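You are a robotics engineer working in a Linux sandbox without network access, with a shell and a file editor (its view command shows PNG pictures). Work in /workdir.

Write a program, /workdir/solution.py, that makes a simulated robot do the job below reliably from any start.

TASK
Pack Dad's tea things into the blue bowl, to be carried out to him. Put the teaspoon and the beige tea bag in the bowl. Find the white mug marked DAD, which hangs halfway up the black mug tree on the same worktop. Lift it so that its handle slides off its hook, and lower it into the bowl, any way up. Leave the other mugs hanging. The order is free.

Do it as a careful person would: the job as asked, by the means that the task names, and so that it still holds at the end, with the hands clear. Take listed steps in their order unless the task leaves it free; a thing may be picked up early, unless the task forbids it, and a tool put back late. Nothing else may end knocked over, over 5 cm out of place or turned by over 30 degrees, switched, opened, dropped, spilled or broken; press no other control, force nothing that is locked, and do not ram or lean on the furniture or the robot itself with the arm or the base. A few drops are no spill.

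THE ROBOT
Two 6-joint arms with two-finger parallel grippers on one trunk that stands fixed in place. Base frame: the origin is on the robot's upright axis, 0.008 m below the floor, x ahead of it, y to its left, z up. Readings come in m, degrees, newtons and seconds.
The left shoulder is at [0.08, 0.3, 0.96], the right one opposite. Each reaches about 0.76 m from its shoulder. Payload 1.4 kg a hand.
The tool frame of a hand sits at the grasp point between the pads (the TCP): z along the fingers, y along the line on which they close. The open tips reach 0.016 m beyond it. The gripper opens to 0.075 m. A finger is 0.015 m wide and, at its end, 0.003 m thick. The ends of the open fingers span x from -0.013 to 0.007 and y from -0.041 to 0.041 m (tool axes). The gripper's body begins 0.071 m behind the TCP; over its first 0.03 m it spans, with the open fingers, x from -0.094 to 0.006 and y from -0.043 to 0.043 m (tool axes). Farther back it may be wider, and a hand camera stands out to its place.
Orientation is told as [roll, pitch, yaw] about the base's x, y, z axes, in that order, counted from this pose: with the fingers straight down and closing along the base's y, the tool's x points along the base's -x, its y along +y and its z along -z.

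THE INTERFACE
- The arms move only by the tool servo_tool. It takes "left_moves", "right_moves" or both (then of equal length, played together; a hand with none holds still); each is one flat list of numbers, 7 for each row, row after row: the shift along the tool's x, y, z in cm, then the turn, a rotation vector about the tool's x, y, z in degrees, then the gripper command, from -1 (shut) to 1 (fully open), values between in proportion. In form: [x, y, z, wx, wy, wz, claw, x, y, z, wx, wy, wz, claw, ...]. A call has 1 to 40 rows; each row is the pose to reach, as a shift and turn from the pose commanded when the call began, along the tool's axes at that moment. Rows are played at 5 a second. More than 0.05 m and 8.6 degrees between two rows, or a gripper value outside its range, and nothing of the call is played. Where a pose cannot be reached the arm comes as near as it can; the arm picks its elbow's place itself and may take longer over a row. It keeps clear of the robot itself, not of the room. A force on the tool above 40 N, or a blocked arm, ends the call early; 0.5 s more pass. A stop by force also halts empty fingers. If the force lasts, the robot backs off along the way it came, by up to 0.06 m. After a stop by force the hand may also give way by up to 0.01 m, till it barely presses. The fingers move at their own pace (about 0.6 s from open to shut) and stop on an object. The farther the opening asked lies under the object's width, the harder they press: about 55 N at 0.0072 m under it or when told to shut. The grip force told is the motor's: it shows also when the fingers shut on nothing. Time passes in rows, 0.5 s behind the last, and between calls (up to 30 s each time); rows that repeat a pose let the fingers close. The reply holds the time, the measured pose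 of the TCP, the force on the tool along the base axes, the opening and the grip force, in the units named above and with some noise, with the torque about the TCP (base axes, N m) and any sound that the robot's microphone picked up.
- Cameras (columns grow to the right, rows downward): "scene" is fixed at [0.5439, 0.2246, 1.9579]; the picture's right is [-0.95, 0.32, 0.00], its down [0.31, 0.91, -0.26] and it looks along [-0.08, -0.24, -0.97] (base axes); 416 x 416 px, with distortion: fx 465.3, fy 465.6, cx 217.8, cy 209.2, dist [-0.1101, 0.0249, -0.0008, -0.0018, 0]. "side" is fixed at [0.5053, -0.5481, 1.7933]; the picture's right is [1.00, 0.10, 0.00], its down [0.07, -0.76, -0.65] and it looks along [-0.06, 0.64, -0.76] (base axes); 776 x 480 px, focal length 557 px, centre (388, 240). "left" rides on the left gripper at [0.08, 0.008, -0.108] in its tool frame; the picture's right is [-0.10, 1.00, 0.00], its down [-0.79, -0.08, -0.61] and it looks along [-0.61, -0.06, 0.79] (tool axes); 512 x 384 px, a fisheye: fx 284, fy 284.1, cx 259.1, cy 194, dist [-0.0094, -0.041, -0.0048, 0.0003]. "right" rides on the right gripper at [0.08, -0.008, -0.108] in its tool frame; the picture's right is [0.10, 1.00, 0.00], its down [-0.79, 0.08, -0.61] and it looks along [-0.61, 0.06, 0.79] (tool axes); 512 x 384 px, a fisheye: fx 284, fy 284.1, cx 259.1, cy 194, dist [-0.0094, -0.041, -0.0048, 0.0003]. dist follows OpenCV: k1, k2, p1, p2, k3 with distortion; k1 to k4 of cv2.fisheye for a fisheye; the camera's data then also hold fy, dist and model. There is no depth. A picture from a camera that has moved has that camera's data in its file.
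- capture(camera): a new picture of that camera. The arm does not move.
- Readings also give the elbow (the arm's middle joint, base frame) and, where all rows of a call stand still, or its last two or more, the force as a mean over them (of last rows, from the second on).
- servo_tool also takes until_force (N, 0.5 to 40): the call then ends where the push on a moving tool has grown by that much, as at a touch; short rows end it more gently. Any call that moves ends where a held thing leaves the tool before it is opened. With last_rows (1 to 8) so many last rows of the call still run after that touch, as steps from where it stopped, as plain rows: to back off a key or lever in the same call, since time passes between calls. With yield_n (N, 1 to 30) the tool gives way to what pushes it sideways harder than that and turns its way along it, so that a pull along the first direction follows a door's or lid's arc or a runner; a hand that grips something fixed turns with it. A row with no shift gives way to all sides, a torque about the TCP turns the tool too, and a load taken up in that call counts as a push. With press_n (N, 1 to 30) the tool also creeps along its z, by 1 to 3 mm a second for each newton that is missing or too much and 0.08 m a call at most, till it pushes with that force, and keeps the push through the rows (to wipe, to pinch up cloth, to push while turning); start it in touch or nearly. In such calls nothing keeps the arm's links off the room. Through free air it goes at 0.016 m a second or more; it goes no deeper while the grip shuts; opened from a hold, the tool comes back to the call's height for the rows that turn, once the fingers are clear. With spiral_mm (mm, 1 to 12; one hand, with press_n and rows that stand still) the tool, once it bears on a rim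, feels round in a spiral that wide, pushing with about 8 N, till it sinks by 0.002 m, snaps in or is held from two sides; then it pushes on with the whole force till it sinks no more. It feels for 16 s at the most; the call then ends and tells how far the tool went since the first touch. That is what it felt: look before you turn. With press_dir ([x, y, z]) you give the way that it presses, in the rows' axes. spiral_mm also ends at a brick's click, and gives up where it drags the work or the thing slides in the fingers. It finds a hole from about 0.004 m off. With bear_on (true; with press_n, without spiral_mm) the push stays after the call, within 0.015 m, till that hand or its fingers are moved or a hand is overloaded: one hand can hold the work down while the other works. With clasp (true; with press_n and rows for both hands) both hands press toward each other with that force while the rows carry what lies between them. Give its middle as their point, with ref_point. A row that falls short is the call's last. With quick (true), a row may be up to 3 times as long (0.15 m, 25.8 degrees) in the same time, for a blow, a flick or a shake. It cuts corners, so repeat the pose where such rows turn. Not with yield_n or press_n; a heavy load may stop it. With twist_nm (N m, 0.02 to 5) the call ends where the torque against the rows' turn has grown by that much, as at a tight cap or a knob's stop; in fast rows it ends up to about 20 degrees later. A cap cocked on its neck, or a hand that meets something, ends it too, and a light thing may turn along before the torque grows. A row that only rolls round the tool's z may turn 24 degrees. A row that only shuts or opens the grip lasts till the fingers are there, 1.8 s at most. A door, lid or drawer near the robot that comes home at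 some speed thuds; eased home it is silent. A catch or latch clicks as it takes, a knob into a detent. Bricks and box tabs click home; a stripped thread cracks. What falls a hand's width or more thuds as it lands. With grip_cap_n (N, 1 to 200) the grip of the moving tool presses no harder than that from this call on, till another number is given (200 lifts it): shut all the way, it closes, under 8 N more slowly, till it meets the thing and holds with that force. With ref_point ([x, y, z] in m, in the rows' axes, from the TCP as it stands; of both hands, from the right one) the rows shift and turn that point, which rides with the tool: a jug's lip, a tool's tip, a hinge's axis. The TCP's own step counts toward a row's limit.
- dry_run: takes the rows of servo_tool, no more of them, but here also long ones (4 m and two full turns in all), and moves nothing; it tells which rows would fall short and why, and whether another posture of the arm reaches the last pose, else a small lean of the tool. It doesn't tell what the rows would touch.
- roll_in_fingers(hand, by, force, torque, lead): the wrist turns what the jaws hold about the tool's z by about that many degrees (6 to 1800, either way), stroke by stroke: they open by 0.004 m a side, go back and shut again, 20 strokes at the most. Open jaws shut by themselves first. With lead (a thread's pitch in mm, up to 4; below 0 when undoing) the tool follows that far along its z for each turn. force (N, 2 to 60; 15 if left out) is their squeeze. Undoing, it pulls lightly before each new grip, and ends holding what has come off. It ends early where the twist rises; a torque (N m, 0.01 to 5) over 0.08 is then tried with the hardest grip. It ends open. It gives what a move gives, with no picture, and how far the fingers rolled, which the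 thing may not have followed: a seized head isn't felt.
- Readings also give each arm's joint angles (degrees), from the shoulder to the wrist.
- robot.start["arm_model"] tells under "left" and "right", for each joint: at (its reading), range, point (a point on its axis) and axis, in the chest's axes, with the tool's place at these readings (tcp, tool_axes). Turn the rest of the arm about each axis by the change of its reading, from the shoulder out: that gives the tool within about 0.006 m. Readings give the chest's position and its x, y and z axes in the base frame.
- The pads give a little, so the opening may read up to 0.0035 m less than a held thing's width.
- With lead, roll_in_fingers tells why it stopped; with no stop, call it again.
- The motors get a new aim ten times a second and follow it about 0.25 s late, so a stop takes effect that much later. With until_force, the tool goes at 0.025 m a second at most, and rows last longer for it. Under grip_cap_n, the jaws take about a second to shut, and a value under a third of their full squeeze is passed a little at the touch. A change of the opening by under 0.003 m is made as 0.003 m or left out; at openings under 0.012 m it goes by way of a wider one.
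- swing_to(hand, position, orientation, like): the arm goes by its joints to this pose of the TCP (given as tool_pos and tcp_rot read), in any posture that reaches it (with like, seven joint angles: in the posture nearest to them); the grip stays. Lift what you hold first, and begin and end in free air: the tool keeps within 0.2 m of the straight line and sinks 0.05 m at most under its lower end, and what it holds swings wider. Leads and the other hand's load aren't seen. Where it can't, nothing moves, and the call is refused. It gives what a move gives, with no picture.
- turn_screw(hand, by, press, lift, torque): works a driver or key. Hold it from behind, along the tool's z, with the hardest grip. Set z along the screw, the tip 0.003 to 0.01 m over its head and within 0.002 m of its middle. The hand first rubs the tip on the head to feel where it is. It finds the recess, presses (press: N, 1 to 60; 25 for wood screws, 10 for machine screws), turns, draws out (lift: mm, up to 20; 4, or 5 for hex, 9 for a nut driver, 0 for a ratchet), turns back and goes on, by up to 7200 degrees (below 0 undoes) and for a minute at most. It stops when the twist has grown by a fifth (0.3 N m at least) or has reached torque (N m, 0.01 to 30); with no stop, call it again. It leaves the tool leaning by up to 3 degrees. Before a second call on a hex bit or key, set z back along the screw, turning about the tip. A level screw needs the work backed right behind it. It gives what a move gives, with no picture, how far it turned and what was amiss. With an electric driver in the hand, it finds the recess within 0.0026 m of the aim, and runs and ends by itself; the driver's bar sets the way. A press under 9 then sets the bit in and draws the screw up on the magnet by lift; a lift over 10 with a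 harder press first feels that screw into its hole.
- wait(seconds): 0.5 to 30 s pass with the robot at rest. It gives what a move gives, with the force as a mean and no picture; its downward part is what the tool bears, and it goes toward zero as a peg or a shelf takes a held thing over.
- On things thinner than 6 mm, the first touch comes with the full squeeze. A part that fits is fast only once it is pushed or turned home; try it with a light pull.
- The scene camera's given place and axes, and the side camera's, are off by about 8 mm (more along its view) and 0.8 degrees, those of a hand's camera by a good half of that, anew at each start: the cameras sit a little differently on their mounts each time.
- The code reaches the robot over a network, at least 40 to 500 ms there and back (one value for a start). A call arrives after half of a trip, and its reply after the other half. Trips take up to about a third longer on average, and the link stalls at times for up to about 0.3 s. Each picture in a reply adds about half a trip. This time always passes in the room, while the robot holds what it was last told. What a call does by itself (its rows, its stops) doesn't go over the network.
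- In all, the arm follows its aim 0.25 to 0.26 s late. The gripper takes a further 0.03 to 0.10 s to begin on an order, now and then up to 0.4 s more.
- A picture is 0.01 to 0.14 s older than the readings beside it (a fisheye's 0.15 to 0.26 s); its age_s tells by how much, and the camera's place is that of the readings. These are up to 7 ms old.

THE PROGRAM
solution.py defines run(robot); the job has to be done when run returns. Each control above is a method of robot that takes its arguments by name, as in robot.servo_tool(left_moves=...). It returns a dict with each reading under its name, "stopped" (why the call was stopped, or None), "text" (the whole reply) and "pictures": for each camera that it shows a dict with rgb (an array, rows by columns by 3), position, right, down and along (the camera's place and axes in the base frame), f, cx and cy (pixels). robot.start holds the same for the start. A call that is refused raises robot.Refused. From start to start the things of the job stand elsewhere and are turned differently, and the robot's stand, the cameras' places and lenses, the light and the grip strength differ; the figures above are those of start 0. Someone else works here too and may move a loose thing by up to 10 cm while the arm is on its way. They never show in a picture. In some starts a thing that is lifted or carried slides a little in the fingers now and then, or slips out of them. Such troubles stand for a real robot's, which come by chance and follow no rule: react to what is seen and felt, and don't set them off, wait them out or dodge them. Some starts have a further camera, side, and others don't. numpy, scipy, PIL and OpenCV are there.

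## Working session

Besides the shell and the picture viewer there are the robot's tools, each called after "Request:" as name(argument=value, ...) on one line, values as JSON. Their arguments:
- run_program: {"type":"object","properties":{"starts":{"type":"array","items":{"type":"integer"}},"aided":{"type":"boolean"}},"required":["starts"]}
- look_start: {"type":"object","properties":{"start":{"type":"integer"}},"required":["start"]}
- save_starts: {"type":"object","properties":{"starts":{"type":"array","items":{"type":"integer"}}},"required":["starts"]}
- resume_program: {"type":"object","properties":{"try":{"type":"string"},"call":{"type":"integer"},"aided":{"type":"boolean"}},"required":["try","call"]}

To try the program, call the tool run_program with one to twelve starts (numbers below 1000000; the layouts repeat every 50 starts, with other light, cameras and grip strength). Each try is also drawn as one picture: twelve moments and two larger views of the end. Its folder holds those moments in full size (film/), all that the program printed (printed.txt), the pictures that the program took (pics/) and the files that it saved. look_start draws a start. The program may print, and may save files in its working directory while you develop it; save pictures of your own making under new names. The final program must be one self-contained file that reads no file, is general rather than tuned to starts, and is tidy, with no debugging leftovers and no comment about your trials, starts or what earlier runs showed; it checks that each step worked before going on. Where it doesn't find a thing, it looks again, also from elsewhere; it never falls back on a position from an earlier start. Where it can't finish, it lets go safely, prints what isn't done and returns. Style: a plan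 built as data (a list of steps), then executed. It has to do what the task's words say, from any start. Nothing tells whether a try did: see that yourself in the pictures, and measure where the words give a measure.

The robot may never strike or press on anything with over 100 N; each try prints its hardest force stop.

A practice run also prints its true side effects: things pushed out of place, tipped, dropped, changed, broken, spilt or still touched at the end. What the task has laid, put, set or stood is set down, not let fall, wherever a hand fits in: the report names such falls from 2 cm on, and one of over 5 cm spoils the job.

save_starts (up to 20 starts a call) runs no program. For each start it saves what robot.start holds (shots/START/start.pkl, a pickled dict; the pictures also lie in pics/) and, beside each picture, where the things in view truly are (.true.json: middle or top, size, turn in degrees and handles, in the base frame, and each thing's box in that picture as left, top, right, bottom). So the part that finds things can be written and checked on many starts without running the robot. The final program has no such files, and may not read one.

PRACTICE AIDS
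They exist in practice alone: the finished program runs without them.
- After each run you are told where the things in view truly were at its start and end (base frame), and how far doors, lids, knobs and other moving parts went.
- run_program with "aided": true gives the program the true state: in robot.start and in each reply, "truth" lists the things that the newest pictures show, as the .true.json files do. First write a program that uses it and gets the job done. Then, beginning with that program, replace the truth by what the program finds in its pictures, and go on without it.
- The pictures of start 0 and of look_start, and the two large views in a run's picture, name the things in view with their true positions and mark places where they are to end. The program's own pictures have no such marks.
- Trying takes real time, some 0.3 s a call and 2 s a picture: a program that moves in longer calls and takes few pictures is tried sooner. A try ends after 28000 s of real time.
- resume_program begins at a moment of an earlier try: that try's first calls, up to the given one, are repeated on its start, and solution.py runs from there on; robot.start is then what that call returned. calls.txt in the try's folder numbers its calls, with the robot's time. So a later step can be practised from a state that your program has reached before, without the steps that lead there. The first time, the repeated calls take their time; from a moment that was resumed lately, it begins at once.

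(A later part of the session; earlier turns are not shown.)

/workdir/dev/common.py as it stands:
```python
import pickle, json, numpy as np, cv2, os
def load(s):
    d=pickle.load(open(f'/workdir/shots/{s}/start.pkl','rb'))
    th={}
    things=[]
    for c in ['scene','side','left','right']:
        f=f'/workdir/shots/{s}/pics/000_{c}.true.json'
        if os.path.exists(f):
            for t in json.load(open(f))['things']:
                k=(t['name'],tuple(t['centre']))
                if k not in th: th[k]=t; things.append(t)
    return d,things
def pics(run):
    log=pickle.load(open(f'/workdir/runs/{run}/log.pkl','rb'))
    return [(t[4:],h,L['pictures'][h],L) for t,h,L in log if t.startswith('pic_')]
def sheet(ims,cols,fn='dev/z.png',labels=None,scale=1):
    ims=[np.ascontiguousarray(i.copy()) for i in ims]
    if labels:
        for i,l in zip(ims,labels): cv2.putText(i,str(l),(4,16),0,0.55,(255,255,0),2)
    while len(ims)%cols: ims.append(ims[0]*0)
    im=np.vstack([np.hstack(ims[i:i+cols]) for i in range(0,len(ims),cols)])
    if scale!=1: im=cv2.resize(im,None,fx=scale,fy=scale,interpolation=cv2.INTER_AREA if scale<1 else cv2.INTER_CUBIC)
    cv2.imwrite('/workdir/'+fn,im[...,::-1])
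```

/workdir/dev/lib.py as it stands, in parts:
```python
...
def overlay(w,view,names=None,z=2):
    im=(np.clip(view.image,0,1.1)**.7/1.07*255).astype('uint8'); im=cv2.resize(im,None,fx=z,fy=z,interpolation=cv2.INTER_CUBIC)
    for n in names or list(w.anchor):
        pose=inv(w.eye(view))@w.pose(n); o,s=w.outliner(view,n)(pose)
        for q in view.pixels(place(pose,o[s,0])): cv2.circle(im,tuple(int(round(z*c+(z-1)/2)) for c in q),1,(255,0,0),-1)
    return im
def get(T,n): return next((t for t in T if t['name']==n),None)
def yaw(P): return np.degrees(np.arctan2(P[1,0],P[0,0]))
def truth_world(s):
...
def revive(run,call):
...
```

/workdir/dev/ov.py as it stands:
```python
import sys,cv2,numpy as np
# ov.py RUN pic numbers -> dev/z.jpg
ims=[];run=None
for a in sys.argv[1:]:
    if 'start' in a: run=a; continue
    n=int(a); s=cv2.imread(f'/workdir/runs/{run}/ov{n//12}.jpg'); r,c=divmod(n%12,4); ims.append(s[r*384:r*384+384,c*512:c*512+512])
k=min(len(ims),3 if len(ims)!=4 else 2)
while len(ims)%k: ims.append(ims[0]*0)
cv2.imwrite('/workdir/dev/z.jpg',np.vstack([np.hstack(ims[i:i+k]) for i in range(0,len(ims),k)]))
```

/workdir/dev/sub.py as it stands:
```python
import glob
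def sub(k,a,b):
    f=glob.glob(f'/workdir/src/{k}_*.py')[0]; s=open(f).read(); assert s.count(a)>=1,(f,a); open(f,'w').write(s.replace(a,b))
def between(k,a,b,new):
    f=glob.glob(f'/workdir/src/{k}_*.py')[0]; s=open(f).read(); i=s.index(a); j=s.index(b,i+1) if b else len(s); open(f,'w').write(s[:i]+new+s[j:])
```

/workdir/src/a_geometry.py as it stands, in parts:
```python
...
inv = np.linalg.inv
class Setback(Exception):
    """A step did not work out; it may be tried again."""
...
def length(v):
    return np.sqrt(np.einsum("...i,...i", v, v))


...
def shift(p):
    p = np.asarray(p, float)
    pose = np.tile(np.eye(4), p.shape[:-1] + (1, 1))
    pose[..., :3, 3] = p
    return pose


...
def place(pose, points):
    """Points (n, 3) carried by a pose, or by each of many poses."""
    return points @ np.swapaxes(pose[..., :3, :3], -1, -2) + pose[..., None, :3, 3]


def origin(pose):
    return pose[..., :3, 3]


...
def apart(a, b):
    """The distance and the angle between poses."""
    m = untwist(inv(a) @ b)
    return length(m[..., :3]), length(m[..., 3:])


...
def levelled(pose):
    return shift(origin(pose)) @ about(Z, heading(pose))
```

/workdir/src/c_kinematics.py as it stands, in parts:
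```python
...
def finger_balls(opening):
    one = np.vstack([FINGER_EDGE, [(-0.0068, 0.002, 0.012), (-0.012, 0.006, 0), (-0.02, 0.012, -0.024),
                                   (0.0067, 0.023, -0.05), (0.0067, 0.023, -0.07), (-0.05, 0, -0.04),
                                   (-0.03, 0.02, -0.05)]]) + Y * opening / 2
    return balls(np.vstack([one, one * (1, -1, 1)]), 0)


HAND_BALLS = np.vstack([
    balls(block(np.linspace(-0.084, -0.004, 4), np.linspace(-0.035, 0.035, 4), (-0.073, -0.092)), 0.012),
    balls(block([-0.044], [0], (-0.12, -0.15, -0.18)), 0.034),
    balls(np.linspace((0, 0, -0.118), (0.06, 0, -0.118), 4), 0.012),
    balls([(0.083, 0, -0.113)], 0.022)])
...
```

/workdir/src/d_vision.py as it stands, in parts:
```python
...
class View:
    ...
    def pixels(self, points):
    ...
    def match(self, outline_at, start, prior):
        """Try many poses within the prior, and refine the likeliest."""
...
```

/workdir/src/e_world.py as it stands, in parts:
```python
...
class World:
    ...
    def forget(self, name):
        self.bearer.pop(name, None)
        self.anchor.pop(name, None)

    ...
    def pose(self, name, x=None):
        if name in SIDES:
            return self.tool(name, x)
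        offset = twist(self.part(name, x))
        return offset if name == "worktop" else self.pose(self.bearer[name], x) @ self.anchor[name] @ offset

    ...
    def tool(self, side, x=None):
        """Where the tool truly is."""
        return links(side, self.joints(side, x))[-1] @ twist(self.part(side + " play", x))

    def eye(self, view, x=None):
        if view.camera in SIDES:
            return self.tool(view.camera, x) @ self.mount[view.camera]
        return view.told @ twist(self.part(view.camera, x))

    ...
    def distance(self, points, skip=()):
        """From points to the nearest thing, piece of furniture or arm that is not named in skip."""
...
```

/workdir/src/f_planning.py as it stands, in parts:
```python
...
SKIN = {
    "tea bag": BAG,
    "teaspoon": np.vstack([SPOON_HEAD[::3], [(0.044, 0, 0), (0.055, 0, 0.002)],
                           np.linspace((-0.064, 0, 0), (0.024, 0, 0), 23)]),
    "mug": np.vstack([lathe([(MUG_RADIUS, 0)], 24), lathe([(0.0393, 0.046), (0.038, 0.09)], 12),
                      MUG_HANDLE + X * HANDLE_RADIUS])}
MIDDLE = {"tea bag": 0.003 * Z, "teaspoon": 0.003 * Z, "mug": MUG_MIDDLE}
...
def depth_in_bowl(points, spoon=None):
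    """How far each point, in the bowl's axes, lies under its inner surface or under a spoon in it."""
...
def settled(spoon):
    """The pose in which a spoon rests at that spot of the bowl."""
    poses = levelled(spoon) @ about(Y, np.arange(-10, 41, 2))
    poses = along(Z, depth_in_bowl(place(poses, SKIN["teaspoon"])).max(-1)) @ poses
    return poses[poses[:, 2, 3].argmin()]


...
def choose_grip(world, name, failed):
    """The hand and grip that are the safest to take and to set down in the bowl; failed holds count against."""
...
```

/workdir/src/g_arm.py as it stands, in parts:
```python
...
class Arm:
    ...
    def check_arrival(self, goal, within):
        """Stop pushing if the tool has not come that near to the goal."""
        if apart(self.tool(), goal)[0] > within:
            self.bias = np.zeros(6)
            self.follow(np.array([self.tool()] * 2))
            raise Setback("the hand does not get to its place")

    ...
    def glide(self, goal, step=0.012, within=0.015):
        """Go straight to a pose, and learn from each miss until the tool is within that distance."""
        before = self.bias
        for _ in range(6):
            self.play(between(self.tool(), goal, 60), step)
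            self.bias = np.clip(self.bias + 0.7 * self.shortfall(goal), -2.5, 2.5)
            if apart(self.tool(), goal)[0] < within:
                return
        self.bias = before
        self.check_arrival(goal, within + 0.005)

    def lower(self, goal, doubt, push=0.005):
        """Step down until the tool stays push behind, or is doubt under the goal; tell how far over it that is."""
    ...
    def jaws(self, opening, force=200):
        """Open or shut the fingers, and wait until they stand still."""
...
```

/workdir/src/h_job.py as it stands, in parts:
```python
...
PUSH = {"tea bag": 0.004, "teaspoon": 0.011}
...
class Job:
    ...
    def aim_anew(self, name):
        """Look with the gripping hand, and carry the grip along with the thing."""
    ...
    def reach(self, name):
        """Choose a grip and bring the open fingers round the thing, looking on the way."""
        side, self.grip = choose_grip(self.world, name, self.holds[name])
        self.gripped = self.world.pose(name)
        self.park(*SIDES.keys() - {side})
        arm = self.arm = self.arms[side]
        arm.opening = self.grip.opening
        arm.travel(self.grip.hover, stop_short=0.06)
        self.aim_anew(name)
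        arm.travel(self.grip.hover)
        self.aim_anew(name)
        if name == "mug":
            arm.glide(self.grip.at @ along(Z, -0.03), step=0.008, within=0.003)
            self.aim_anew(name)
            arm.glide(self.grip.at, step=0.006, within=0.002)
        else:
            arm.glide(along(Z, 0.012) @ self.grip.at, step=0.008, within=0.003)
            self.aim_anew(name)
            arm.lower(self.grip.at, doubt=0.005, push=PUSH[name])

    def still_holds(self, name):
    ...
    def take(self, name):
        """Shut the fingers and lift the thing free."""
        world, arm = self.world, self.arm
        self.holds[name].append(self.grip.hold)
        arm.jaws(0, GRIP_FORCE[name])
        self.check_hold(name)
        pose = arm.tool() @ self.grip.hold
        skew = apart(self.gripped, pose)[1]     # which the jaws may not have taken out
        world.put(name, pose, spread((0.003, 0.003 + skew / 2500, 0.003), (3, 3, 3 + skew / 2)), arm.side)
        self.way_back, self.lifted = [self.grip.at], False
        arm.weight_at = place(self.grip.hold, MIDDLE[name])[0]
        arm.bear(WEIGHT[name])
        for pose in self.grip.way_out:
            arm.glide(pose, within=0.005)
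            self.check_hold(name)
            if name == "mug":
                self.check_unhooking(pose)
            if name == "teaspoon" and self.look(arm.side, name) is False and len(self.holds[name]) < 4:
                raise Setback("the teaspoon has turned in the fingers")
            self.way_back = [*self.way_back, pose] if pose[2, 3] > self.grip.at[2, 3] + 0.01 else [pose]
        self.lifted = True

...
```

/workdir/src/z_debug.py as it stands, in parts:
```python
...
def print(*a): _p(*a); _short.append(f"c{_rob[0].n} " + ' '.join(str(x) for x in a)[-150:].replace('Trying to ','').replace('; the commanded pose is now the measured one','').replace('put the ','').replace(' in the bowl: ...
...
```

View /workdir/dev/z.jpg

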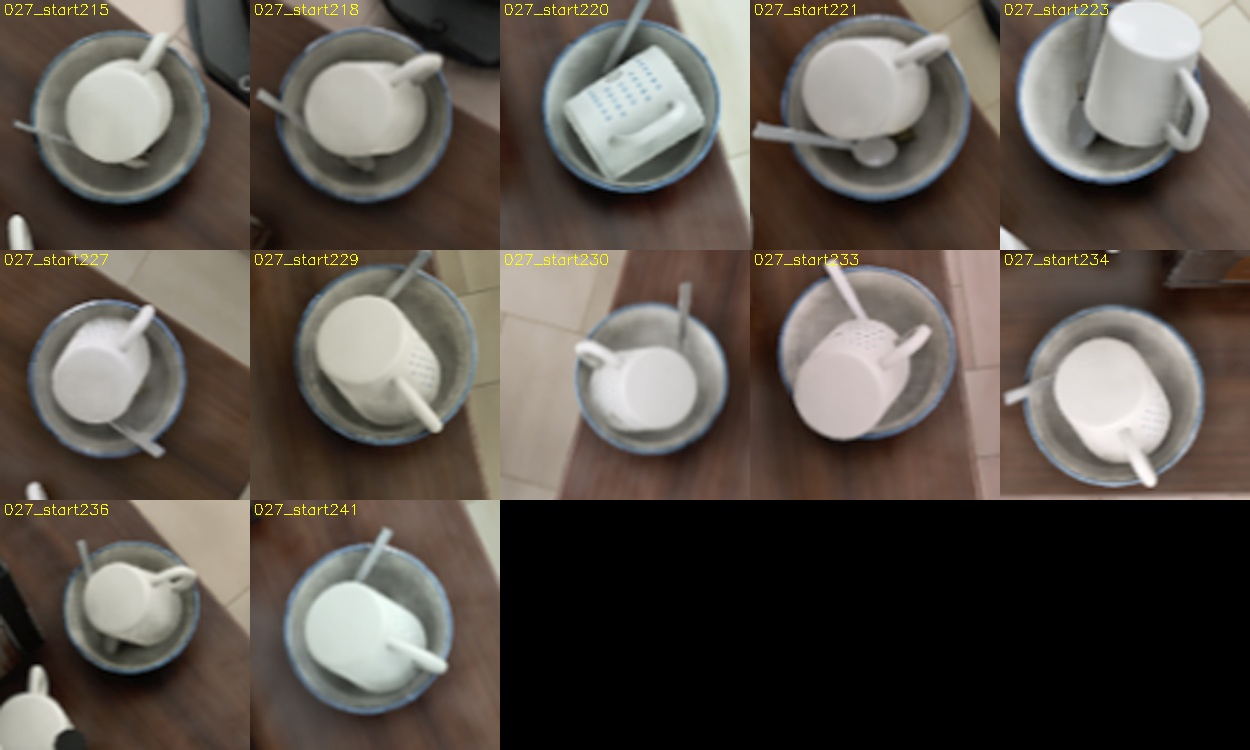

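```bash
cd /workdir && grep -E "pic(2[0-9]|3[0-9])|^>" runs/027_start223/detail.txt | tail -32 | cut -c1-130; python3 dev/ov.py 027_start223 22 24 32 33 34 027_start236 17; cat > dev/c7.py <<'E'
import glob,re,numpy as np,collections
seqs=[]
for f in sorted(glob.glob('/workdir/runs/02[3-9]*/detail.txt')):
    prev=None;cur=[];act=''
    for l in open(f):
        if l.startswith('>'): act=l[2:].strip()
        m=re.match(r' +c(\d+) (\w) n(\d+) at \[([^]]*)\] miss \[([^]]*)\]',l)
        g=None
        if m and int(m[3])>1:
            at=np.array(m[4].split(),float)*1000; miss=np.array(m[5].split(),float); g=at+miss
        if g is not None and prev is not None and np.abs(g-prev).max()<1.6 and int(m[3])>2: cur.append(round(np.linalg.norm(miss),1))
        else:
            if len(cur)>2: print(f[14:26],act,[float(c) for c in cur])
            cur=[round(np.linalg.norm(miss),1)] if g is not None else []
        prev=g
E
python3 dev/c7.py
```

```text
> confirm tea bag
> locate teaspoon
> reach teaspoon
> take teaspoon
> carry teaspoon
  pic20 c65 scene bowl+0.95/1.0 tree+0.82/0.7 room+1.00/0.8 spoon+0.83/0.7 |  dad [0.61 0.  ]
  pic21 c67 right bowl+0.75/0.6 room+0.69/0.4 spoon.0.69/0.4 |  dad [0.61 0.  ]
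> set_down teaspoon
  pic22 c70 right bowl+0.80/0.8 tree+0.61/0.4 room+0.78/0.4 spoon.0.78/0.4 |  dad [0.61 0.  ]
> confirm teaspoon
  pic23 c75 scene bowl+0.95/1.0 tree+0.83/0.7 room+1.00/0.9 spoon+0.82/1.0 |  dad [0.61 0.  ]
  pic24 c76 scene bowl+0.96/1.0 tree+0.82/0.7 room+1.00/0.9 spoon+0.82/1.0 |  dad [0.61 0.  ]
> read_mugs mug
> locate mug
  pic25 c77 scene bowl+0.93/1.0 tree+0.83/0.5 room+1.00/0.9 mug+0.89/1.0 spoon+0.79/1.0 |  
> reach mug
  pic26 c79 left bowl+0.79/0.6 tree+0.67/0.7 mug+0.76/0.9 |  
  pic27 c81 left tree+0.61/0.5 mug+0.82/0.9 |  
  pic28 c83 left tree+0.59/0.5 mug+0.83/0.8 |  
> take mug
  pic29 c89 left tree+0.64/0.4 mug+0.79/0.7 |  
  pic30 c91 left tree.0.81/0.2 mug+0.85/0.7 |  
  pic31 c93 left tree.0.74/0.2 mug+0.87/0.7 |  
> carry mug
  pic32 c94 scene bowl+0.94/0.9 tree+0.77/0.6 room+1.00/0.8 mug+0.86/0.9 spoon+0.82/1.0 |  
  pic33 c96 left bowl+0.74/0.8 tree+0.72/0.4 mug+0.92/0.6 spoon.0.46/0.8 |  
> set_down mug
  pic34 c99 left bowl+0.73/0.7 tree+0.79/0.4 mug+0.77/0.7 |  
> confirm mug
  pic35 c110 scene bowl+0.65/0.9 tree+0.81/0.6 room+0.93/0.9 mug+0.95/1.0 spoon.0.50/0.8 |  
  pic36 c111 scene bowl+0.83/0.7 tree+0.80/0.6 room+1.00/0.9 mug+0.97/1.0 spoon.0.57/0.8 |  
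> withdraw None
024_start123 set_down tea bag [6.2, 6.1, 3.3]
024_start123 set_down teaspoon [9.7, 7.5, 7.9, 6.6, 5.5]
024_start135 take teaspoon [22.4, 20.3, 21.0, 19.1]
024_start140 reach teaspoon [6.1, 7.0, 2.0]
025_start204 take mug [17.5, 11.6, 10.6, 10.4, 10.2, 9.3]
025_start204 take mug [19.7, 11.0, 10.0, 10.0, 10.0, 9.1]
025_start204 carry mug [28.4, 15.3, 14.0]
027_start236 reach teaspoon [9.0, 9.0, 8.2, 8.2, 7.8, 7.8]
```

View /workdir/dev/z.jpg

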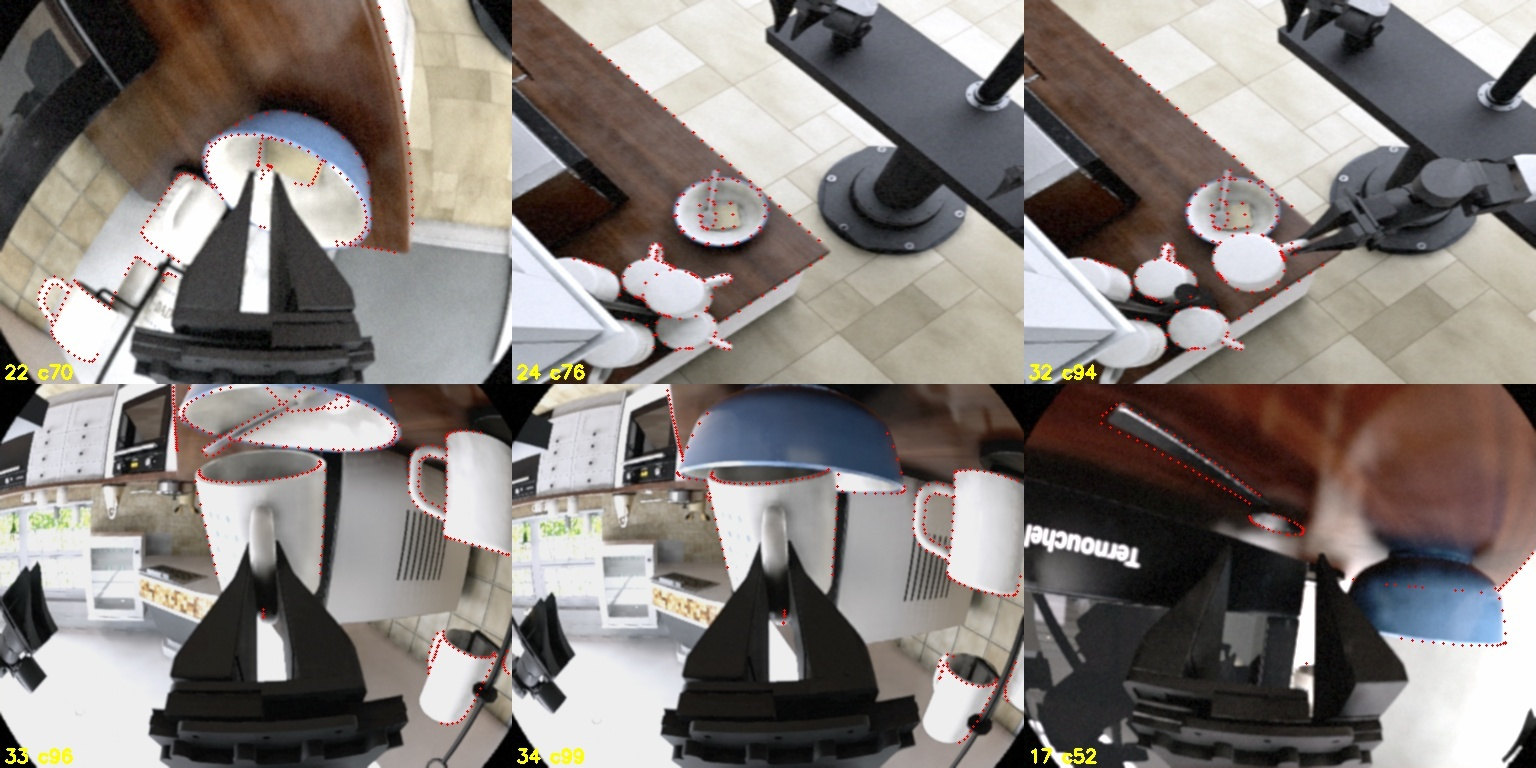

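```bash
cd /workdir/dev && cat > c8.py <<'E'
from lib import *
R=[]
for s in range(50):
    try:
        st,T=load(s); w=truth_world(s)
    except Exception as e: continue
    t=get(T,'microwave door'); p=get(T,'pan cupboard door')
    if t: R.append([s,*(place(inv(w.pose('room')),np.array(t['centre']))[0]*1000),t['yaw']-yaw(w.pose('room'))]); size=t['size']
R=np.array(R); print(size,t); print(np.percentile(R[:,1:],[0,10,50,90,100],axis=0)); print(R[np.argsort(R[:,1])][:,:3].round().astype(int).tolist())
for c in (96,99):
    w,v,L=revive('027_start223',c); b=shift(origin(w.pose('bowl'))); M=inv(b)@w.pose('mug'); S=inv(b)@w.pose('teaspoon')
    print(c,origin(b),'mug',origin(M),M[:3,2],'spoon',origin(S),S[:3,0],'depth',depth_in_bowl(place(M,SKIN['mug'])).max(),depth_in_bowl(place(M,SKIN['mug']),settled(S)).max())
w,v,L=revive('027_start236',52); T=w.tool('right'); p=place(inv(w.pose('room'))@T,finger_balls(.046)[:,:3]); print(p[np.argsort(-p[:,0])[:3]], origin(w.pose('bowl')),origin(w.pose('room')),yaw(w.pose('room')))
E
python3 c8.py
```

```text
Traceback (most recent call last):
  File "/workdir/dev/c8.py", line 8, in <module>
    if t: R.append([s,*(place(inv(w.pose('room')),np.array(t['centre']))[0]*1000),t['yaw']-yaw(w.pose('room'))]); size=t['size']
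                                                                                  ~^^^^^^^
KeyError: 'yaw'
```

```bash
cd /workdir/dev && sed -i "s/,t\['yaw'\]-yaw(w.pose('room'))\]); size=t\['size'\]/]); size=t/" c8.py && python3 c8.py
```

```text
{'name': 'microwave door', 'centre': [0.638, -0.259, 1.052], 'handles': [[0.576, -0.41, 1.052]], 'moves': 'turns', 'axis': [0.0, 0.0, -1.0], 'pivot': [0.636, -0.076, 1.046], 'now': 0.0, 'shut_open': [0.0, 100.0], 'box': [17, 35, 138, 227]} {'name': 'microwave door', 'centre': [0.638, -0.259, 1.052], 'handles': [[0.576, -0.41, 1.052]], 'moves': 'turns', 'axis': [0.0, 0.0, -1.0], 'pivot': [0.636, -0.076, 1.046], 'now': 0.0, 'shut_open': [0.0, 100.0], 'box': [17, 35, 138, 227]}
[[ 183.8713 -489.8877  142.7202]
 [ 190.9661 -488.7531  142.9683]
 [ 195.3443 -485.6432  143.922 ]
 [ 199.2934 -483.0016  144.0101]
 [ 207.2391 -479.0542  144.2307]]
[[41, 184, -489], [34, 189, -489], [8, 189, -486], [27, 190, -489], [0, 190, -484], [13, 191, -484], [12, 192, -486], [37, 192, -484], [39, 192, -484], [17, 193, -486], [3, 193, -483], [25, 193, -487], [44, 193, -489], [22, 194, -484], [10, 194, -485], [31, 194, -490], [18, 194, -488], [45, 194, -487], [5, 194, -488], [40, 194, -488], [36, 195, -485], [35, 195, -487], [4, 195, -484], [23, 195, -487], [20, 195, -486], [2, 195, -484], [42, 195, -481], [14, 195, -484], [7, 196, -486], [11, 196, -485], [26, 197, -483], [19, 197, -489], [15, 197, -485], [47, 197, -485], [49, 197, -486], [1, 198, -485], [9, 198, -481], [32, 198, -479], [24, 199, -489], [6, 199, -483], [33, 199, -487], [28, 199, -487], [16, 199, -487], [48, 199, -486], [46, 200, -482], [30, 201, -484], [21, 203, -484], [29, 207, -485]]
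96 [ 0.5571 -0.0379  0.908 ] mug [-0.0235  0.0116  0.0916] [ 0.2743 -0.303   0.9127] spoon [-0.0049 -0.036   0.0426] [ 0.642   0.5942 -0.4844] depth -0.06609980857312718 -0.04648419512989382
99 [ 0.5571 -0.0381  0.9081] mug [-0.0192  0.0128  0.0526] [ 0.2532 -0.3173  0.9139] spoon [-0.0048 -0.036   0.0427] [ 0.6419  0.5944 -0.4843] depth -0.027166322416804806 -0.005468083938803585
[[ 0.1634 -0.4042  0.0351]
 [ 0.162  -0.4107  0.0471]
 [ 0.1619 -0.4029  0.035 ]] [0.5181 0.0221 0.9161] [0.4088 0.2782 0.9163] 5.149463585530845
```

```bash
cd /workdir/dev && cat > c9.py <<'E'
import lib
from lib import *
import re
ims=[]
for run,c in (('027_start236',43),('027_start236',52),('027_start223',70),('027_start223',99)):
    w,v,L=revive(run,c); im=overlay(w,v,['room']); im=((im/255.)**.7*255).astype('uint8')
    for x,col in ((.175,(0,255,0)),(.164,(255,255,0))):
        pts=np.vstack([np.linspace((x,-.295,.02),(x,-.295,.27),40),np.linspace((x,-.295,.02),(x,-.7,.02),50),np.linspace((x,-.295,.27),(x,-.7,.27),50)])
        for q in v.pixels(place(inv(w.eye(v))@w.pose('room'),pts)): cv2.circle(im,tuple(int(2*k) for k in q),2,col,-1)
    ims.append(cv2.resize(im,None,fx=.8,fy=.8,interpolation=cv2.INTER_AREA)[...,::-1])
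cv2.imwrite('z.jpg',np.vstack([np.hstack(ims[:2]),np.hstack(ims[2:])]))
for r in sorted(glob.glob('/workdir/runs/02[3457]_*')):
    t=open(r+'/detail.txt').read()
    if '> set_down mug' not in t: continue
    c=int(re.findall(r'pic\d+ c(\d+)',t.split('> set_down mug')[1])[0]); P=pickle.load(open(r+'/states.pkl','rb'))[c]['poses']
    b=shift(-origin(P['bowl'])); M=b@P['mug']; S=settled(b@P['teaspoon']); pts=place(M,SKIN['mug']); o=[]
    for lib.SPOON_ROOM in (0,.005,.008,.011,.014,.017): o.append(int(depth_in_bowl(pts,S).max()*1000+25))
    print(r[-3:],o,'tilt %.0f'%np.degrees(np.arccos(M[2,2])),re.findall(r'gap-?\d+',open(r+'/printed.txt').read())[-1],end=' | ')
E
python3 c9.py
```

```text
107 [-1, -1, -1, -1, -1, -1] tilt 25 gap3 | 116 [1, 1, 1, 1, 1, 27] tilt 23 gap5 | 119 [0, 0, 0, 0, 16, 22] tilt 25 gap4 | 125 [-2, 0, 0, 0, 4, 4] tilt 25 gap2 | 128 [2, 2, 2, 16, 20, 21] tilt 55 gap12 | 132 [1, 2, 2, 7, 7, 7] tilt 30 gap1 | 139 [0, 0, 0, 0, 0, 0] tilt 62 gap5 | 160 [0, 0, 0, 0, 0, 0] tilt 25 gap7 | 122 [-2, -1, -1, -1, 1, 1] tilt 29 gap0 | 123 [-8, 7, 13, 13, 13, 17] tilt 30 gap-7 | 126 [0, 0, 0, 0, 7, 15] tilt 24 gap4 | 135 [0, 0, 0, 0, 0, 0] tilt 25 gap-1 | 137 [-2, 0, 0, 0, 1, 1] tilt 25 gap3 | 140 [0, 0, 0, 13, 20, 24] tilt 32 gap12 | 142 [0, 0, 0, 0, 1, 1] tilt 25 gap-2 | 143 [-1, -1, -1, -1, 12, 12] tilt 42 gap8 | 144 [1, 1, 1, 1, 1, 24] tilt 25 gap10 | 146 [0, 0, 0, 0, 0, 26] tilt 55 gap3 | 147 [0, 0, 0, 0, 8, 15] tilt 55 gap19 | 148 [0, 0, 0, 0, 0, 21] tilt 25 gap5 | 200 [2, 2, 2, 2, 4, 4] tilt 25 gap-2 | 201 [0, 0, 0, 0, 3, 3] tilt 56 gap4 | 202 [-1, -1, -1, -1, 16, 23] tilt 18 gap2 | 205 [1, 1, 1, 1, 5, 5] tilt 55 gap3 | 206 [1, 1, 1, 15, 24, 24] tilt 23 gap2 | 208 [2, 2, 2, 7, 7, 7] tilt 25 gap-1 | 209 [0, 0, 0, 0, 0, 20] tilt 30 gap1 | 211 [0, 0, 0, 0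, 23, 27] tilt 25 gap5 | 212 [0, 0, 0, 0, 11, 19] tilt 25 gap1 | 213 [0, 0, 0, 0, 0, 0] tilt 24 gap1 | 214 [1, 1, 1, 1, 1, 12] tilt 25 gap8 | 215 [0, 0, 0, 0, 21, 26] tilt 22 gap2 | 218 [1, 1, 1, 1, 15, 21] tilt 23 gap1 | 220 [12, 12, 12, 12, 12, 12] tilt 57 gap6 | 221 [0, 0, 0, 0, 19, 25] tilt 25 gap3 | 223 [-2, -2, -2, 19, 24, 28] tilt 24 gap21 | 227 [5, 5, 5, 5, 5, 5] tilt 23 gap4 | 229 [-3, -3, -3, 22, 22, 24] tilt 21 gap2 | 230 [11, 11, 11, 11, 11, 14] tilt 25 gap3 | 233 [1, 1, 1, 5, 5, 5] tilt 30 gap1 | 234 [-3, -3, -3, -3, -3, 16] tilt 23 gap5 | 236 [0, 0, 0, 0, 25, 27] tilt 23 gap3 | 241 [-4, -4, -4, 19, 22, 22] tilt 21 gap2 | 
```

View /workdir/dev/z.jpg

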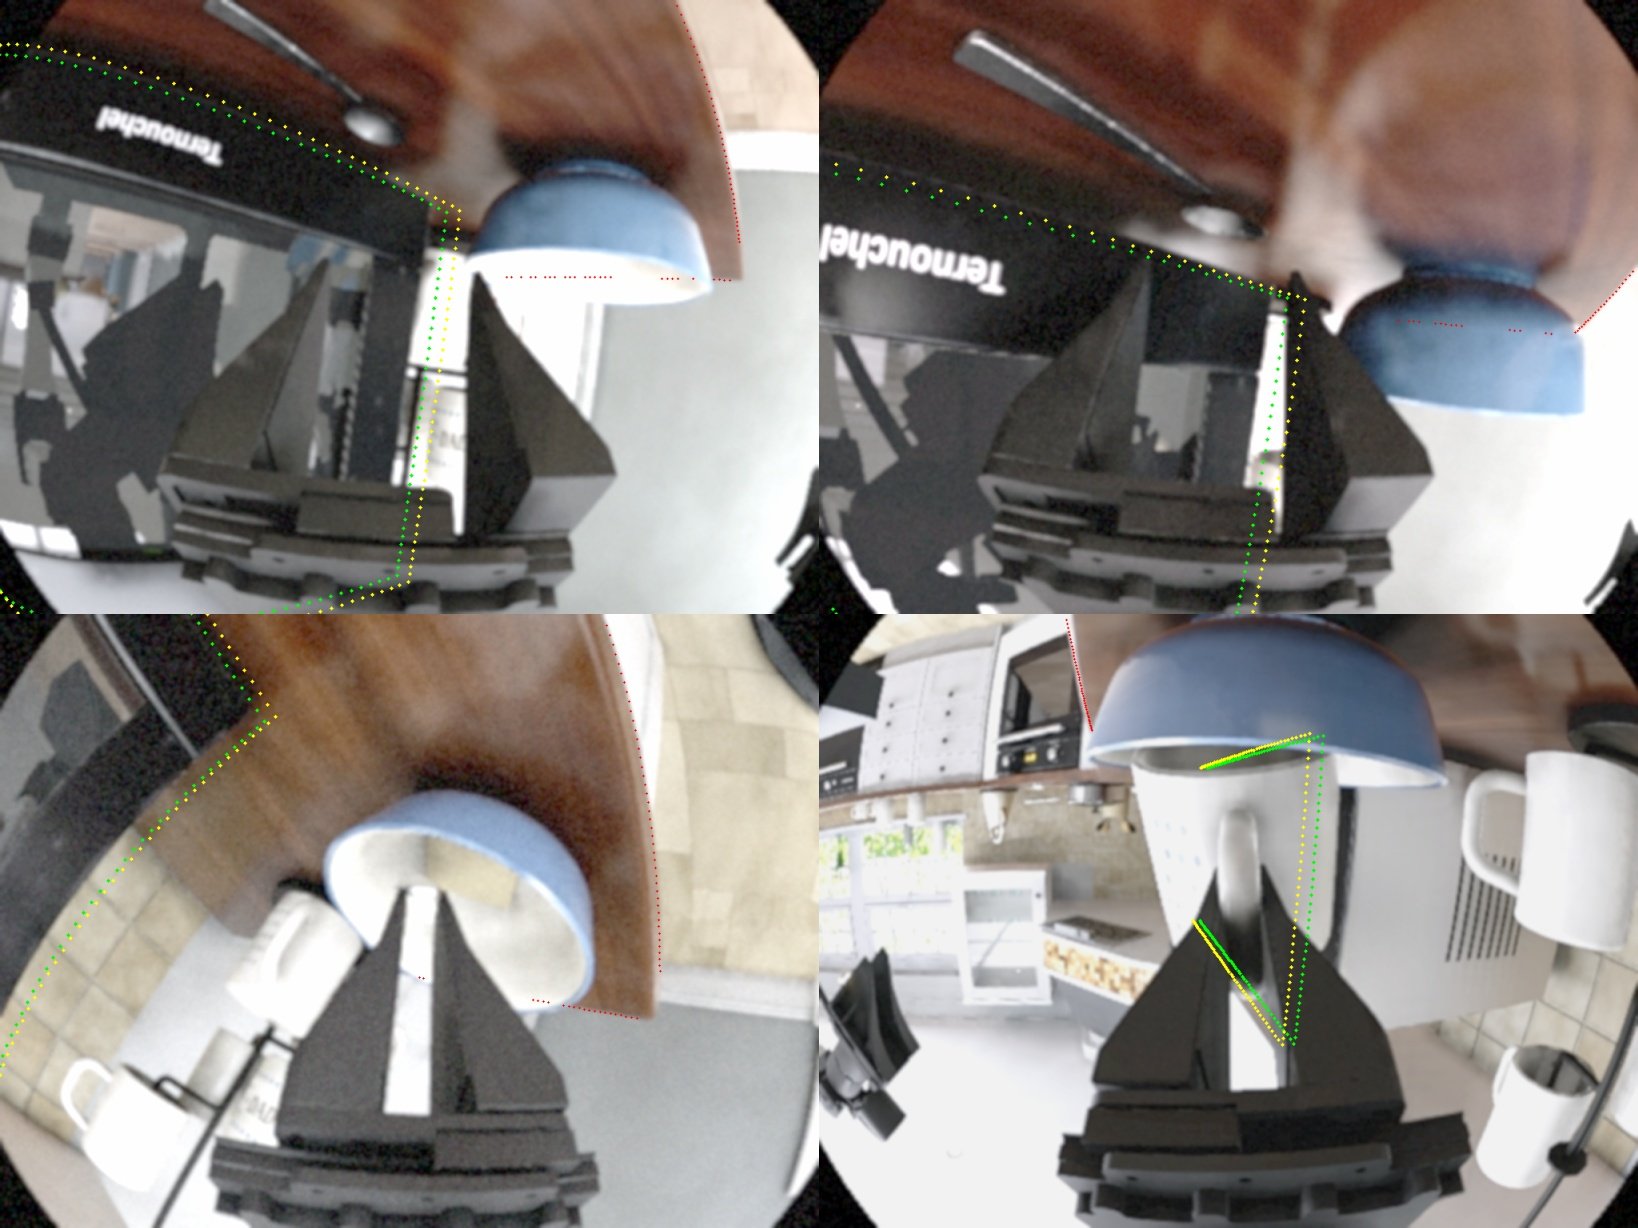

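```bash
cd /workdir/dev && cat ../src/c_kinematics.py | sed -n 1,75p; cat > c10.py <<'E'
from lib import *
for c in (45,52,73):
    w,v,L=revive('027_start236',c); T=inv(w.pose('room'))@w.tool('right'); print(c); print(T[:3])
    p=place(T,finger_balls(.046)[:,:3]); i=np.argsort(-p[:,0])[:3]; print(np.c_[p[i],finger_balls(.046)[i]])
    p=place(T,HAND_BALLS[:,:3]); i=np.argsort(-p[:,0]-HAND_BALLS[:,3])[:2]; print(np.c_[p[i],HAND_BALLS[i]])
E
python3 c10.py
```

```text
# -------------------------------------------------------------------------------- kinematics

SIDES = {"left": 1, "right": -1}
SHOULDER = np.array([0.06, 0.3, 0.96])
SHOULDER_OFFSET, UPPER_ARM, FOREARM, WRIST = 0.02, 0.264, 0.2523, 0.0739
WRIST_TO_TCP = np.array([0.044, 0, 0.1663])
JOINT_LOW = np.array([-140, -80, 12, -70, -82, -112])
JOINT_HIGH = np.array([140, 110, 155, 98, 82, 112])
FINGERS_DOWN = about(Y, 180)


def links(side, q):
    """The frames of shoulder, elbow, wrist pitch, wrist yaw and tool at the joint angles q."""
    q = np.moveaxis(q, -1, 0)
    shoulder = shift(SHOULDER * (1, SIDES[side], 1)) @ about(Z, q[0]) @ along(X, SHOULDER_OFFSET) @ about(Y, q[1])
    elbow = shoulder @ along(Z, UPPER_ARM) @ about(Y, q[2])
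    pitch = elbow @ along(Z, FOREARM) @ about(Y, q[3])
    yaw = pitch @ along(Z, WRIST) @ about(X, q[4])
    return shoulder, elbow, pitch, yaw, yaw @ about(Z, q[5]) @ shift(WRIST_TO_TCP)


def joints_for(side, tool):
    """The joint angles for a tool pose; beyond reach the elbow comes out straight."""
    wrist = origin(tool @ shift(-WRIST_TO_TCP)) - SHOULDER * (1, SIDES[side], 1)
    bearing = np.arctan2(wrist[..., 1], wrist[..., 0])
    r = about(Z, -np.degrees(bearing)) @ tool
    pitch = (np.arctan2(r[..., 0, 2], r[..., 2, 2]) + 1) % (2 * np.pi) - 1
    out = length(wrist[..., :2]) - SHOULDER_OFFSET - WRIST * np.sin(pitch)
    up = wrist[..., 2] - WRIST * np.cos(pitch)
    bend = np.arccos(np.clip((out**2 + up**2 - UPPER_ARM**2 - FOREARM**2) / (2 * UPPER_ARM * FOREARM), -1, 1))
    lift = np.arctan2(out, up) - np.arctan2(FOREARM * np.sin(bend), UPPER_ARM + FOREARM * np.cos(bend))
    yaw, roll = -np.arcsin(np.clip(r[..., 1, 2], -1, 1)), np.arctan2(r[..., 1, 0], r[..., 1, 1])
    return np.degrees(np.stack([bearing, lift, bend, pitch - lift - bend, yaw, roll], -1))


def joint_room(q):
    """How many degrees the joint nearest to a limit has left."""
    return np.minimum(q - JOINT_LOW, JOINT_HIGH - q).min(-1)


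def read_tool(reply, side):
    pose = shift(reply[f"{side}_tool_pos"])
    pose[:3, :3] = Rotation.from_euler("xyz", reply[f"{side}_tcp_rot"], degrees=True).as_matrix()
    return pose @ FINGERS_DOWN


def balls(points, radius):
    return np.c_[points, np.broadcast_to(radius, len(points))]


def finger_balls(opening):
    one = np.vstack([FINGER_EDGE, [(-0.0068, 0.002, 0.012), (-0.012, 0.006, 0), (-0.02, 0.012, -0.024),
                                   (0.0067, 0.023, -0.05), (0.0067, 0.023, -0.07), (-0.05, 0, -0.04),
                                   (-0.03, 0.02, -0.05)]]) + Y * opening / 2
    return balls(np.vstack([one, one * (1, -1, 1)]), 0)


HAND_BALLS = np.vstack([
    balls(block(np.linspace(-0.084, -0.004, 4), np.linspace(-0.035, 0.035, 4), (-0.073, -0.092)), 0.012),
    balls(block([-0.044], [0], (-0.12, -0.15, -0.18)), 0.034),
    balls(np.linspace((0, 0, -0.118), (0.06, 0, -0.118), 4), 0.012),
    balls([(0.083, 0, -0.113)], 0.022)])


def arm_balls(side, q, carried):
    """Balls (x, y, z, radius) that cover the arm, followed by those that ride on the tool."""
    shoulder, elbow, pitch, yaw, tool = links(side, q)
    parts = [(shoulder, balls(np.outer((0.09, 0.18, UPPER_ARM), Z), 0.055)),
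             (elbow, balls(np.outer(np.linspace(0.05, FOREARM, 5), Z), 0.05)),
             (yaw, balls([(0, 0, -0.03), (0, 0, 0), (-0.045, 0, 0)], 0.038)),
             (tool, carried)]
    centres = np.concatenate([place(pose, part[:, :3]) for pose, part in parts], -2)
    return centres, np.concatenate([part[:, 3] for _, part in parts])


45
[[-0.3798 -0.7444  0.5492  0.1257]
 [-0.5143  0.6634  0.5435 -0.4064]
 [-0.7689 -0.076  -0.6348  0.0592]]
[[ 0.1535 -0.4129  0.0587 -0.0068 -0.025   0.012   0.    ]
 [ 0.152  -0.4116  0.0585 -0.0068 -0.023   0.012   0.    ]
 [ 0.1518 -0.4194  0.0706 -0.012  -0.029   0.      0.    ]]
[[ 0.1435 -0.426   0.1728 -0.084  -0.035  -0.073   0.012 ]
 [ 0.1334 -0.4398  0.1523 -0.0573 -0.035  -0.073   0.012 ]]
52
[[-0.3935 -0.7468  0.5362  0.1356]
 [-0.5171  0.662   0.5425 -0.3977]
 [-0.7601 -0.0638 -0.6467  0.0361]]
[[ 0.1634 -0.4042  0.0351 -0.0068 -0.025   0.012   0.    ]
 [ 0.162  -0.4107  0.0471 -0.012  -0.029   0.      0.    ]
 [ 0.1619 -0.4029  0.035  -0.0068 -0.023   0.012   0.    ]]
[[ 0.1557 -0.417   0.1494 -0.084  -0.035  -0.073   0.012 ]
 [ 0.1455 -0.4273  0.1617 -0.084  -0.035  -0.092   0.012 ]]
73
[[-0.5119 -0.5426  0.666   0.1383]
 [-0.3975  0.8369  0.3763 -0.392 ]
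 [-0.7615 -0.0721 -0.6441  0.0282]]
[[ 0.1633 -0.4057  0.0275 -0.0068 -0.025   0.012   0.    ]
 [ 0.1623 -0.404   0.0274 -0.0068 -0.023   0.012   0.    ]
 [ 0.1604 -0.406   0.0181  0.002  -0.023   0.016   0.    ]]
[[ 0.1517 -0.4154  0.1418 -0.084  -0.035  -0.073   0.012 ]
 [ 0.139  -0.4225  0.154  -0.084  -0.035  -0.092   0.012 ]]
```

```bash
cd /workdir/dev && cat > c11.py <<'E'
from lib import *
import re
fin={200:(5,40),201:(5,-29),202:(52,-14),205:(32,44),206:(-1,-57),208:(19,33),209:(6,-30),211:(33,-22),212:(43,-25),213:(-12,23),214:(26,31),215:(38,-14),218:(30,-31),220:(-10,-51),221:(48,1),223:(0,-28),227:(27,29),229:(-9,-43),230:(19,44),233:(-1,-28),234:(15,39),236:(24,-36),241:(-3,-40)}
def d(S):
    l=origin(inv(levelled(S))); return f"r{length(place(S,MIDDLE['teaspoon'])[0,:2])*1000:3.0f} (al {l[0]*1000:3.0f} as {l[1]*1000:3.0f} z {S[2,3]*1000:3.0f} p {np.degrees(np.arcsin(-S[2,0])):3.0f} ro {np.degrees(np.arcsin(S[2,1])):3.0f})"
for r in sorted(glob.glob('/workdir/runs/02[57]_*')):
    n=int(r[-3:])
    if n not in fin: continue
    t=open(r+'/detail.txt').read(); St=pickle.load(open(r+'/states.pkl','rb')); o=[]
    for key,i in (('> set_down teaspoon',0),('> confirm teaspoon',1)):
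        c=int(re.findall(r'pic\d+ c(\d+)',t.split(key)[-1])[i]); P=St[c]['poses']; o.append(d(shift(-origin(P['bowl'])-.025*Z*(1-i))@P['teaspoon']))
    print(n,*o,'final r%.0f'%np.hypot(*fin[n]),re.findall(r'oon:.*? w\d+',open(r+'/printed.txt').read().split('\n')[-2 if open(r+'/printed.txt').read().endswith('\n') else -1])[-1])
E
python3 c11.py
```

```text
200 r 39 (al  31 as  27 z  36 p  33 ro -12) r 34 (al  32 as  15 z  53 p  29 ro  -5) final r40 oon:r t20 l0 s0 w6
201 r 31 (al  18 as -26 z  36 p  26 ro  -0) r 30 (al  23 as -21 z  43 p  29 ro   3) final r29 oon:l t40 l-0 s6 w6
202 r 41 (al  32 as  29 z  36 p  33 ro -25) r 39 (al  27 as  31 z  47 p  33 ro -36) final r54 oon:r t25 l-0 s30 w21
205 r 43 (al  35 as  27 z  36 p  33 ro   0) r 34 (al  30 as  19 z  56 p  29 ro   3) final r54 oon:r t25 l0 s0 w6
206 r 33 (al  20 as  28 z  37 p  26 ro -26) r 40 (al  33 as  26 z  43 p  29 ro -25) final r57 oon:l t55 l-0 s0 w21
208 r 34 (al  23 as  27 z  36 p  27 ro   0) r 35 (al  25 as  26 z  47 p  30 ro  -1) final r38 oon:r t35 l0 s0 w6
209 r 34 (al  25 as -25 z  40 p  27 ro  -0) r 30 (al  23 as -21 z  44 p  27 ro   3) final r31 oon:r t35 l0 s0 w6
211 r 37 (al  26 as -28 z  40 p  26 ro   0) r 31 (al  25 as -21 z  45 p  29 ro   6) final r40 oon:r t35 l0 s0 w6
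212 r 42 (al  32 as -28 z  39 p  33 ro   1) r 39 (al  31 as -24 z  47 p  32 ro -12) final r50 oon:r t25 l0 s0 w6
213 r 39 (al  32 as  24 z  38 p  33 ro  13) r 29 (al  26 as  16 z  47 p  30 ro  12) final r26 oon:r t20 l0 s0 w7
214 r 38 (al  26 as  29 z  37 p  26 ro -14) r 36 (al  28 as  25 z  43 p  30 ro -13) final r40 oon:l t30 l-0 s0 w6
215 r 31 (al  15 as  30 z  41 p  21 ro -41) r 30 (al  21 as  24 z  46 p  31 ro -35) final r40 oon:r t35 l-0 s15 w21
218 r 36 (al  23 as  30 z  39 p  26 ro -27) r 35 (al  25 as  28 z  48 p  30 ro -34) final r43 oon:r t50 l4 s30 w21
220 r 35 (al  23 as  29 z  36 p  27 ro -39) r 30 (al  25 as  20 z  42 p  29 ro -30) final r52 oon:r t35 l0 s6 w6
221 r 44 (al  30 as  33 z  47 p  16 ro   0) r 33 (al  27 as  22 z  52 p  33 ro   8) final r48 oon:l t41 l8 s0 w21
223 r 41 (al  32 as  29 z  36 p  33 ro -25) r 34 (al  28 as  23 z  43 p  29 ro -24) final r28 oon:r t60 l2 s18 w10
227 r 29 (al  16 as -28 z  44 p  26 ro  39) r 31 (al  20 as -26 z  44 p  29 ro  40) final r40 oon:l t55 l0 s6 w9
229 r 34 (al  23 as  28 z  40 p  26 ro -39) r 31 (al  21 as  26 z  43 p  25 ro -40) final r44 oon:l t50 l-0 s6 w6
230 r 41 (al  33 as -28 z  42 p  33 ro  25) r 40 (al  36 as -21 z  50 p  33 ro  24) final r48 oon:l t45 l-0 s12 w6
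233 r 40 (al  32 as -23 z  44 p  33 ro -36) r 26 (al  22 as -14 z  44 p  32 ro -29) final r28 oon:r t30 l0 s0 w6
234 r 44 (al  35 as -30 z  39 p  34 ro  25) r 38 (al  28 as -28 z  45 p  30 ro  34) final r42 oon:l t45 l-0 s12 w8
236 r 30 (al  15 as  29 z  40 p  21 ro -42) r 30 (al  20 as  25 z  43 p  25 ro -48) final r43 oon:r t50 l-4 s45 w21
241 r 36 (al  23 as  30 z  40 p  26 ro -40) r 31 (al  21 as  26 z  42 p  26 ro -40) final r40 oon:l t50 l0 s30 w21
```

```bash
cd /workdir/dev && cat > g1.py <<'E'
from lib import *
for s in map(int,sys.argv[1:]):
    w=truth_world(s); o=[]
    for n in ('tea bag','teaspoon','mug'):
        try:
            side,g=choose_grip(w,n,[]); o.append(f"{side[0]} t{np.degrees(np.arccos(-g.at[2,2])):.0f} l{np.degrees(np.arcsin(g.at[2,1])):.0f} s{apart(w.pose(n),g.at@g.hold)[1]:.0f} o{g.opening*1000:.0f}".replace('-0','0'))
        except Setback as e: o.append('NONE')
        if n!='mug': w.forget(n)
    print(s,' | '.join(o),flush=True)
E
time ./par g1.py > /tmp/before.txt
python3 - <<'E'
from sub import *
sub('c','''                                   (-0.03, 0.02, -0.05)]]) + Y * opening / 2''','''                                   (-0.03, 0.02, -0.05), (-0.06, 0.022, -0.052), (-0.09, 0.023, -0.058)]]) + Y * opening / 2''')
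sub('g','''        """Go straight to a pose, and learn from each miss until the tool is within that distance."""
        before = self.bias
        for _ in range(6):
''','''        """Go straight to a pose, and learn from each miss until the tool is within that distance or is held up."""
        before, miss = self.bias, np.inf
        for _ in range(5):
''')
sub('g','''            if apart(self.tool(), goal)[0] < within:
                return
        self.bias = before
        self.check_arrival(goal, within + 0.005)
''','''            last_miss, miss = miss, apart(self.tool(), goal)[0]
            if miss < within:
                return
            if miss > max(0.0075, 0.85 * last_miss):
                break
        self.bias = before
        self.check_arrival(goal, within + 0.003)
''')
sub('h','''        self.holds[name].append(self.grip.hold)
        arm.jaws(0''','''        arm.jaws(0''')
sub('h','''        self.aim_anew(name)
        if name == "mug":
            arm.glide(self.grip.at @''','''        self.aim_anew(name)
        self.holds[name].append(self.grip.hold)
        if name == "mug":
            arm.glide(self.grip.at @''')
sub('h','''            arm.lower(self.grip.at, doubt=0.005, push=PUSH[name])
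''','''            if arm.lower(self.grip.at, doubt=0.005, push=PUSH[name]) > 0.011:
                raise Setback("the fingers do not get down to the worktop")
''')
E
./par g1.py > /tmp/after.txt; diff /tmp/before.txt /tmp/after.txt | grep '^[<>]' | sort -k2,2n -s; grep -c NONE /tmp/after.txt
```

```text
< 17 l t15 l0 s0 o75 | r t50 l-4 s30 o46 | l t90 l0 s0 o40
> 17 l t15 l0 s0 o75 | r t46 l-8 s30 o46 | l t90 l0 s0 o40
< 18 l t45 l0 s10 o75 | r t45 l0 s45 o46 | l t90 l0 s0 o40
> 18 l t45 l0 s10 o75 | r t30 l-4 s0 o46 | l t90 l0 s0 o40
< 42 l t35 l0 s0 o75 | r t35 l0 s15 o46 | l t90 l0 s0 o40
> 42 l t35 l0 s0 o75 | r t40 l0 s15 o46 | l t90 l0 s0 o40
0
real	1m18.688s
user	2m25.585s
sys	0m1.273s
```

Request:
save_starts(starts=[700,701,702,703,704,705,706,707,708,709,710,711,712,713,714,715,716,717,718,719])

```text
shots/700: start.pkl, pics/000_scene.true.json, pics/000_right.true.json, pics/000_left.true.json, pics/000_side.true.json
shots/701: start.pkl, pics/000_scene.true.json, pics/000_right.true.json, pics/000_left.true.json, pics/000_side.true.json
shots/702: start.pkl, pics/000_scene.true.json, pics/000_right.true.json, pics/000_left.true.json, pics/000_side.true.json
shots/703: start.pkl, pics/000_scene.true.json, pics/000_right.true.json, pics/000_left.true.json, pics/000_side.true.json
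shots/704: start.pkl, pics/000_scene.true.json, pics/000_right.true.json, pics/000_left.true.json, pics/000_side.true.json
shots/705: start.pkl, pics/000_scene.true.json, pics/000_right.true.json, pics/000_left.true.json, pics/000_side.true.json
shots/706: start.pkl, pics/000_scene.true.json, pics/000_right.true.json, pics/000_left.true.json, pics/000_side.true.json
shots/707: start.pkl, pics/000_scene.true.json, pics/000_right.true.json, pics/000_left.true.json, pics/000_side.true.json
shots/708: start.pkl, pics/000_scene.true.json, pics/000_right.true.json, pics/000_left.true.json, pics/000_side.true.json
shots/709: start.pkl, pics/000_scene.true.json, pics/000_right.true.json, pics/000_left.true.json, pics/000_side.true.json
shots/710: start.pkl, pics/000_scene.true.json, pics/000_right.true.json, pics/000_left.true.json, pics/000_side.true.json
shots/711: start.pkl, pics/000_scene.true.json, pics/000_right.true.json, pics/000_left.true.json, pics/000_side.true.json
shots/712: start.pkl, pics/000_scene.true.json, pics/000_right.true.json, pics/000_left.true.json, pics/000_side.true.json
shots/713: start.pkl, pics/000_scene.true.json, pics/000_right.true.json, pics/000_left.true.json, pics/000_side.true.json
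shots/714: start.pkl, pics/000_scene.true.json, pics/000_right.true.json, pics/000_left.true.json, pics/000_side.true.json
shots/715: start.pkl, pics/000_scene.true.json, pics/000_right.true.json, pics/000_left.true.json, pics/000_side.true.json
shots/716: start.pkl, pics/000_scene.true.json, pics/000_right.true.json, pics/000_left.true.json, pics/000_side.true.json
shots/717: start.pkl, pics/000_scene.true.json, pics/000_right.true.json, pics/000_left.true.json, pics/000_side.true.json
shots/718: start.pkl, pics/000_scene.true.json, pics/000_right.true.json, pics/000_left.true.json, pics/000_side.true.json
shots/719: start.pkl, pics/000_scene.true.json, pics/000_right.true.json, pics/000_left.true.json, pics/000_side.true.json
```

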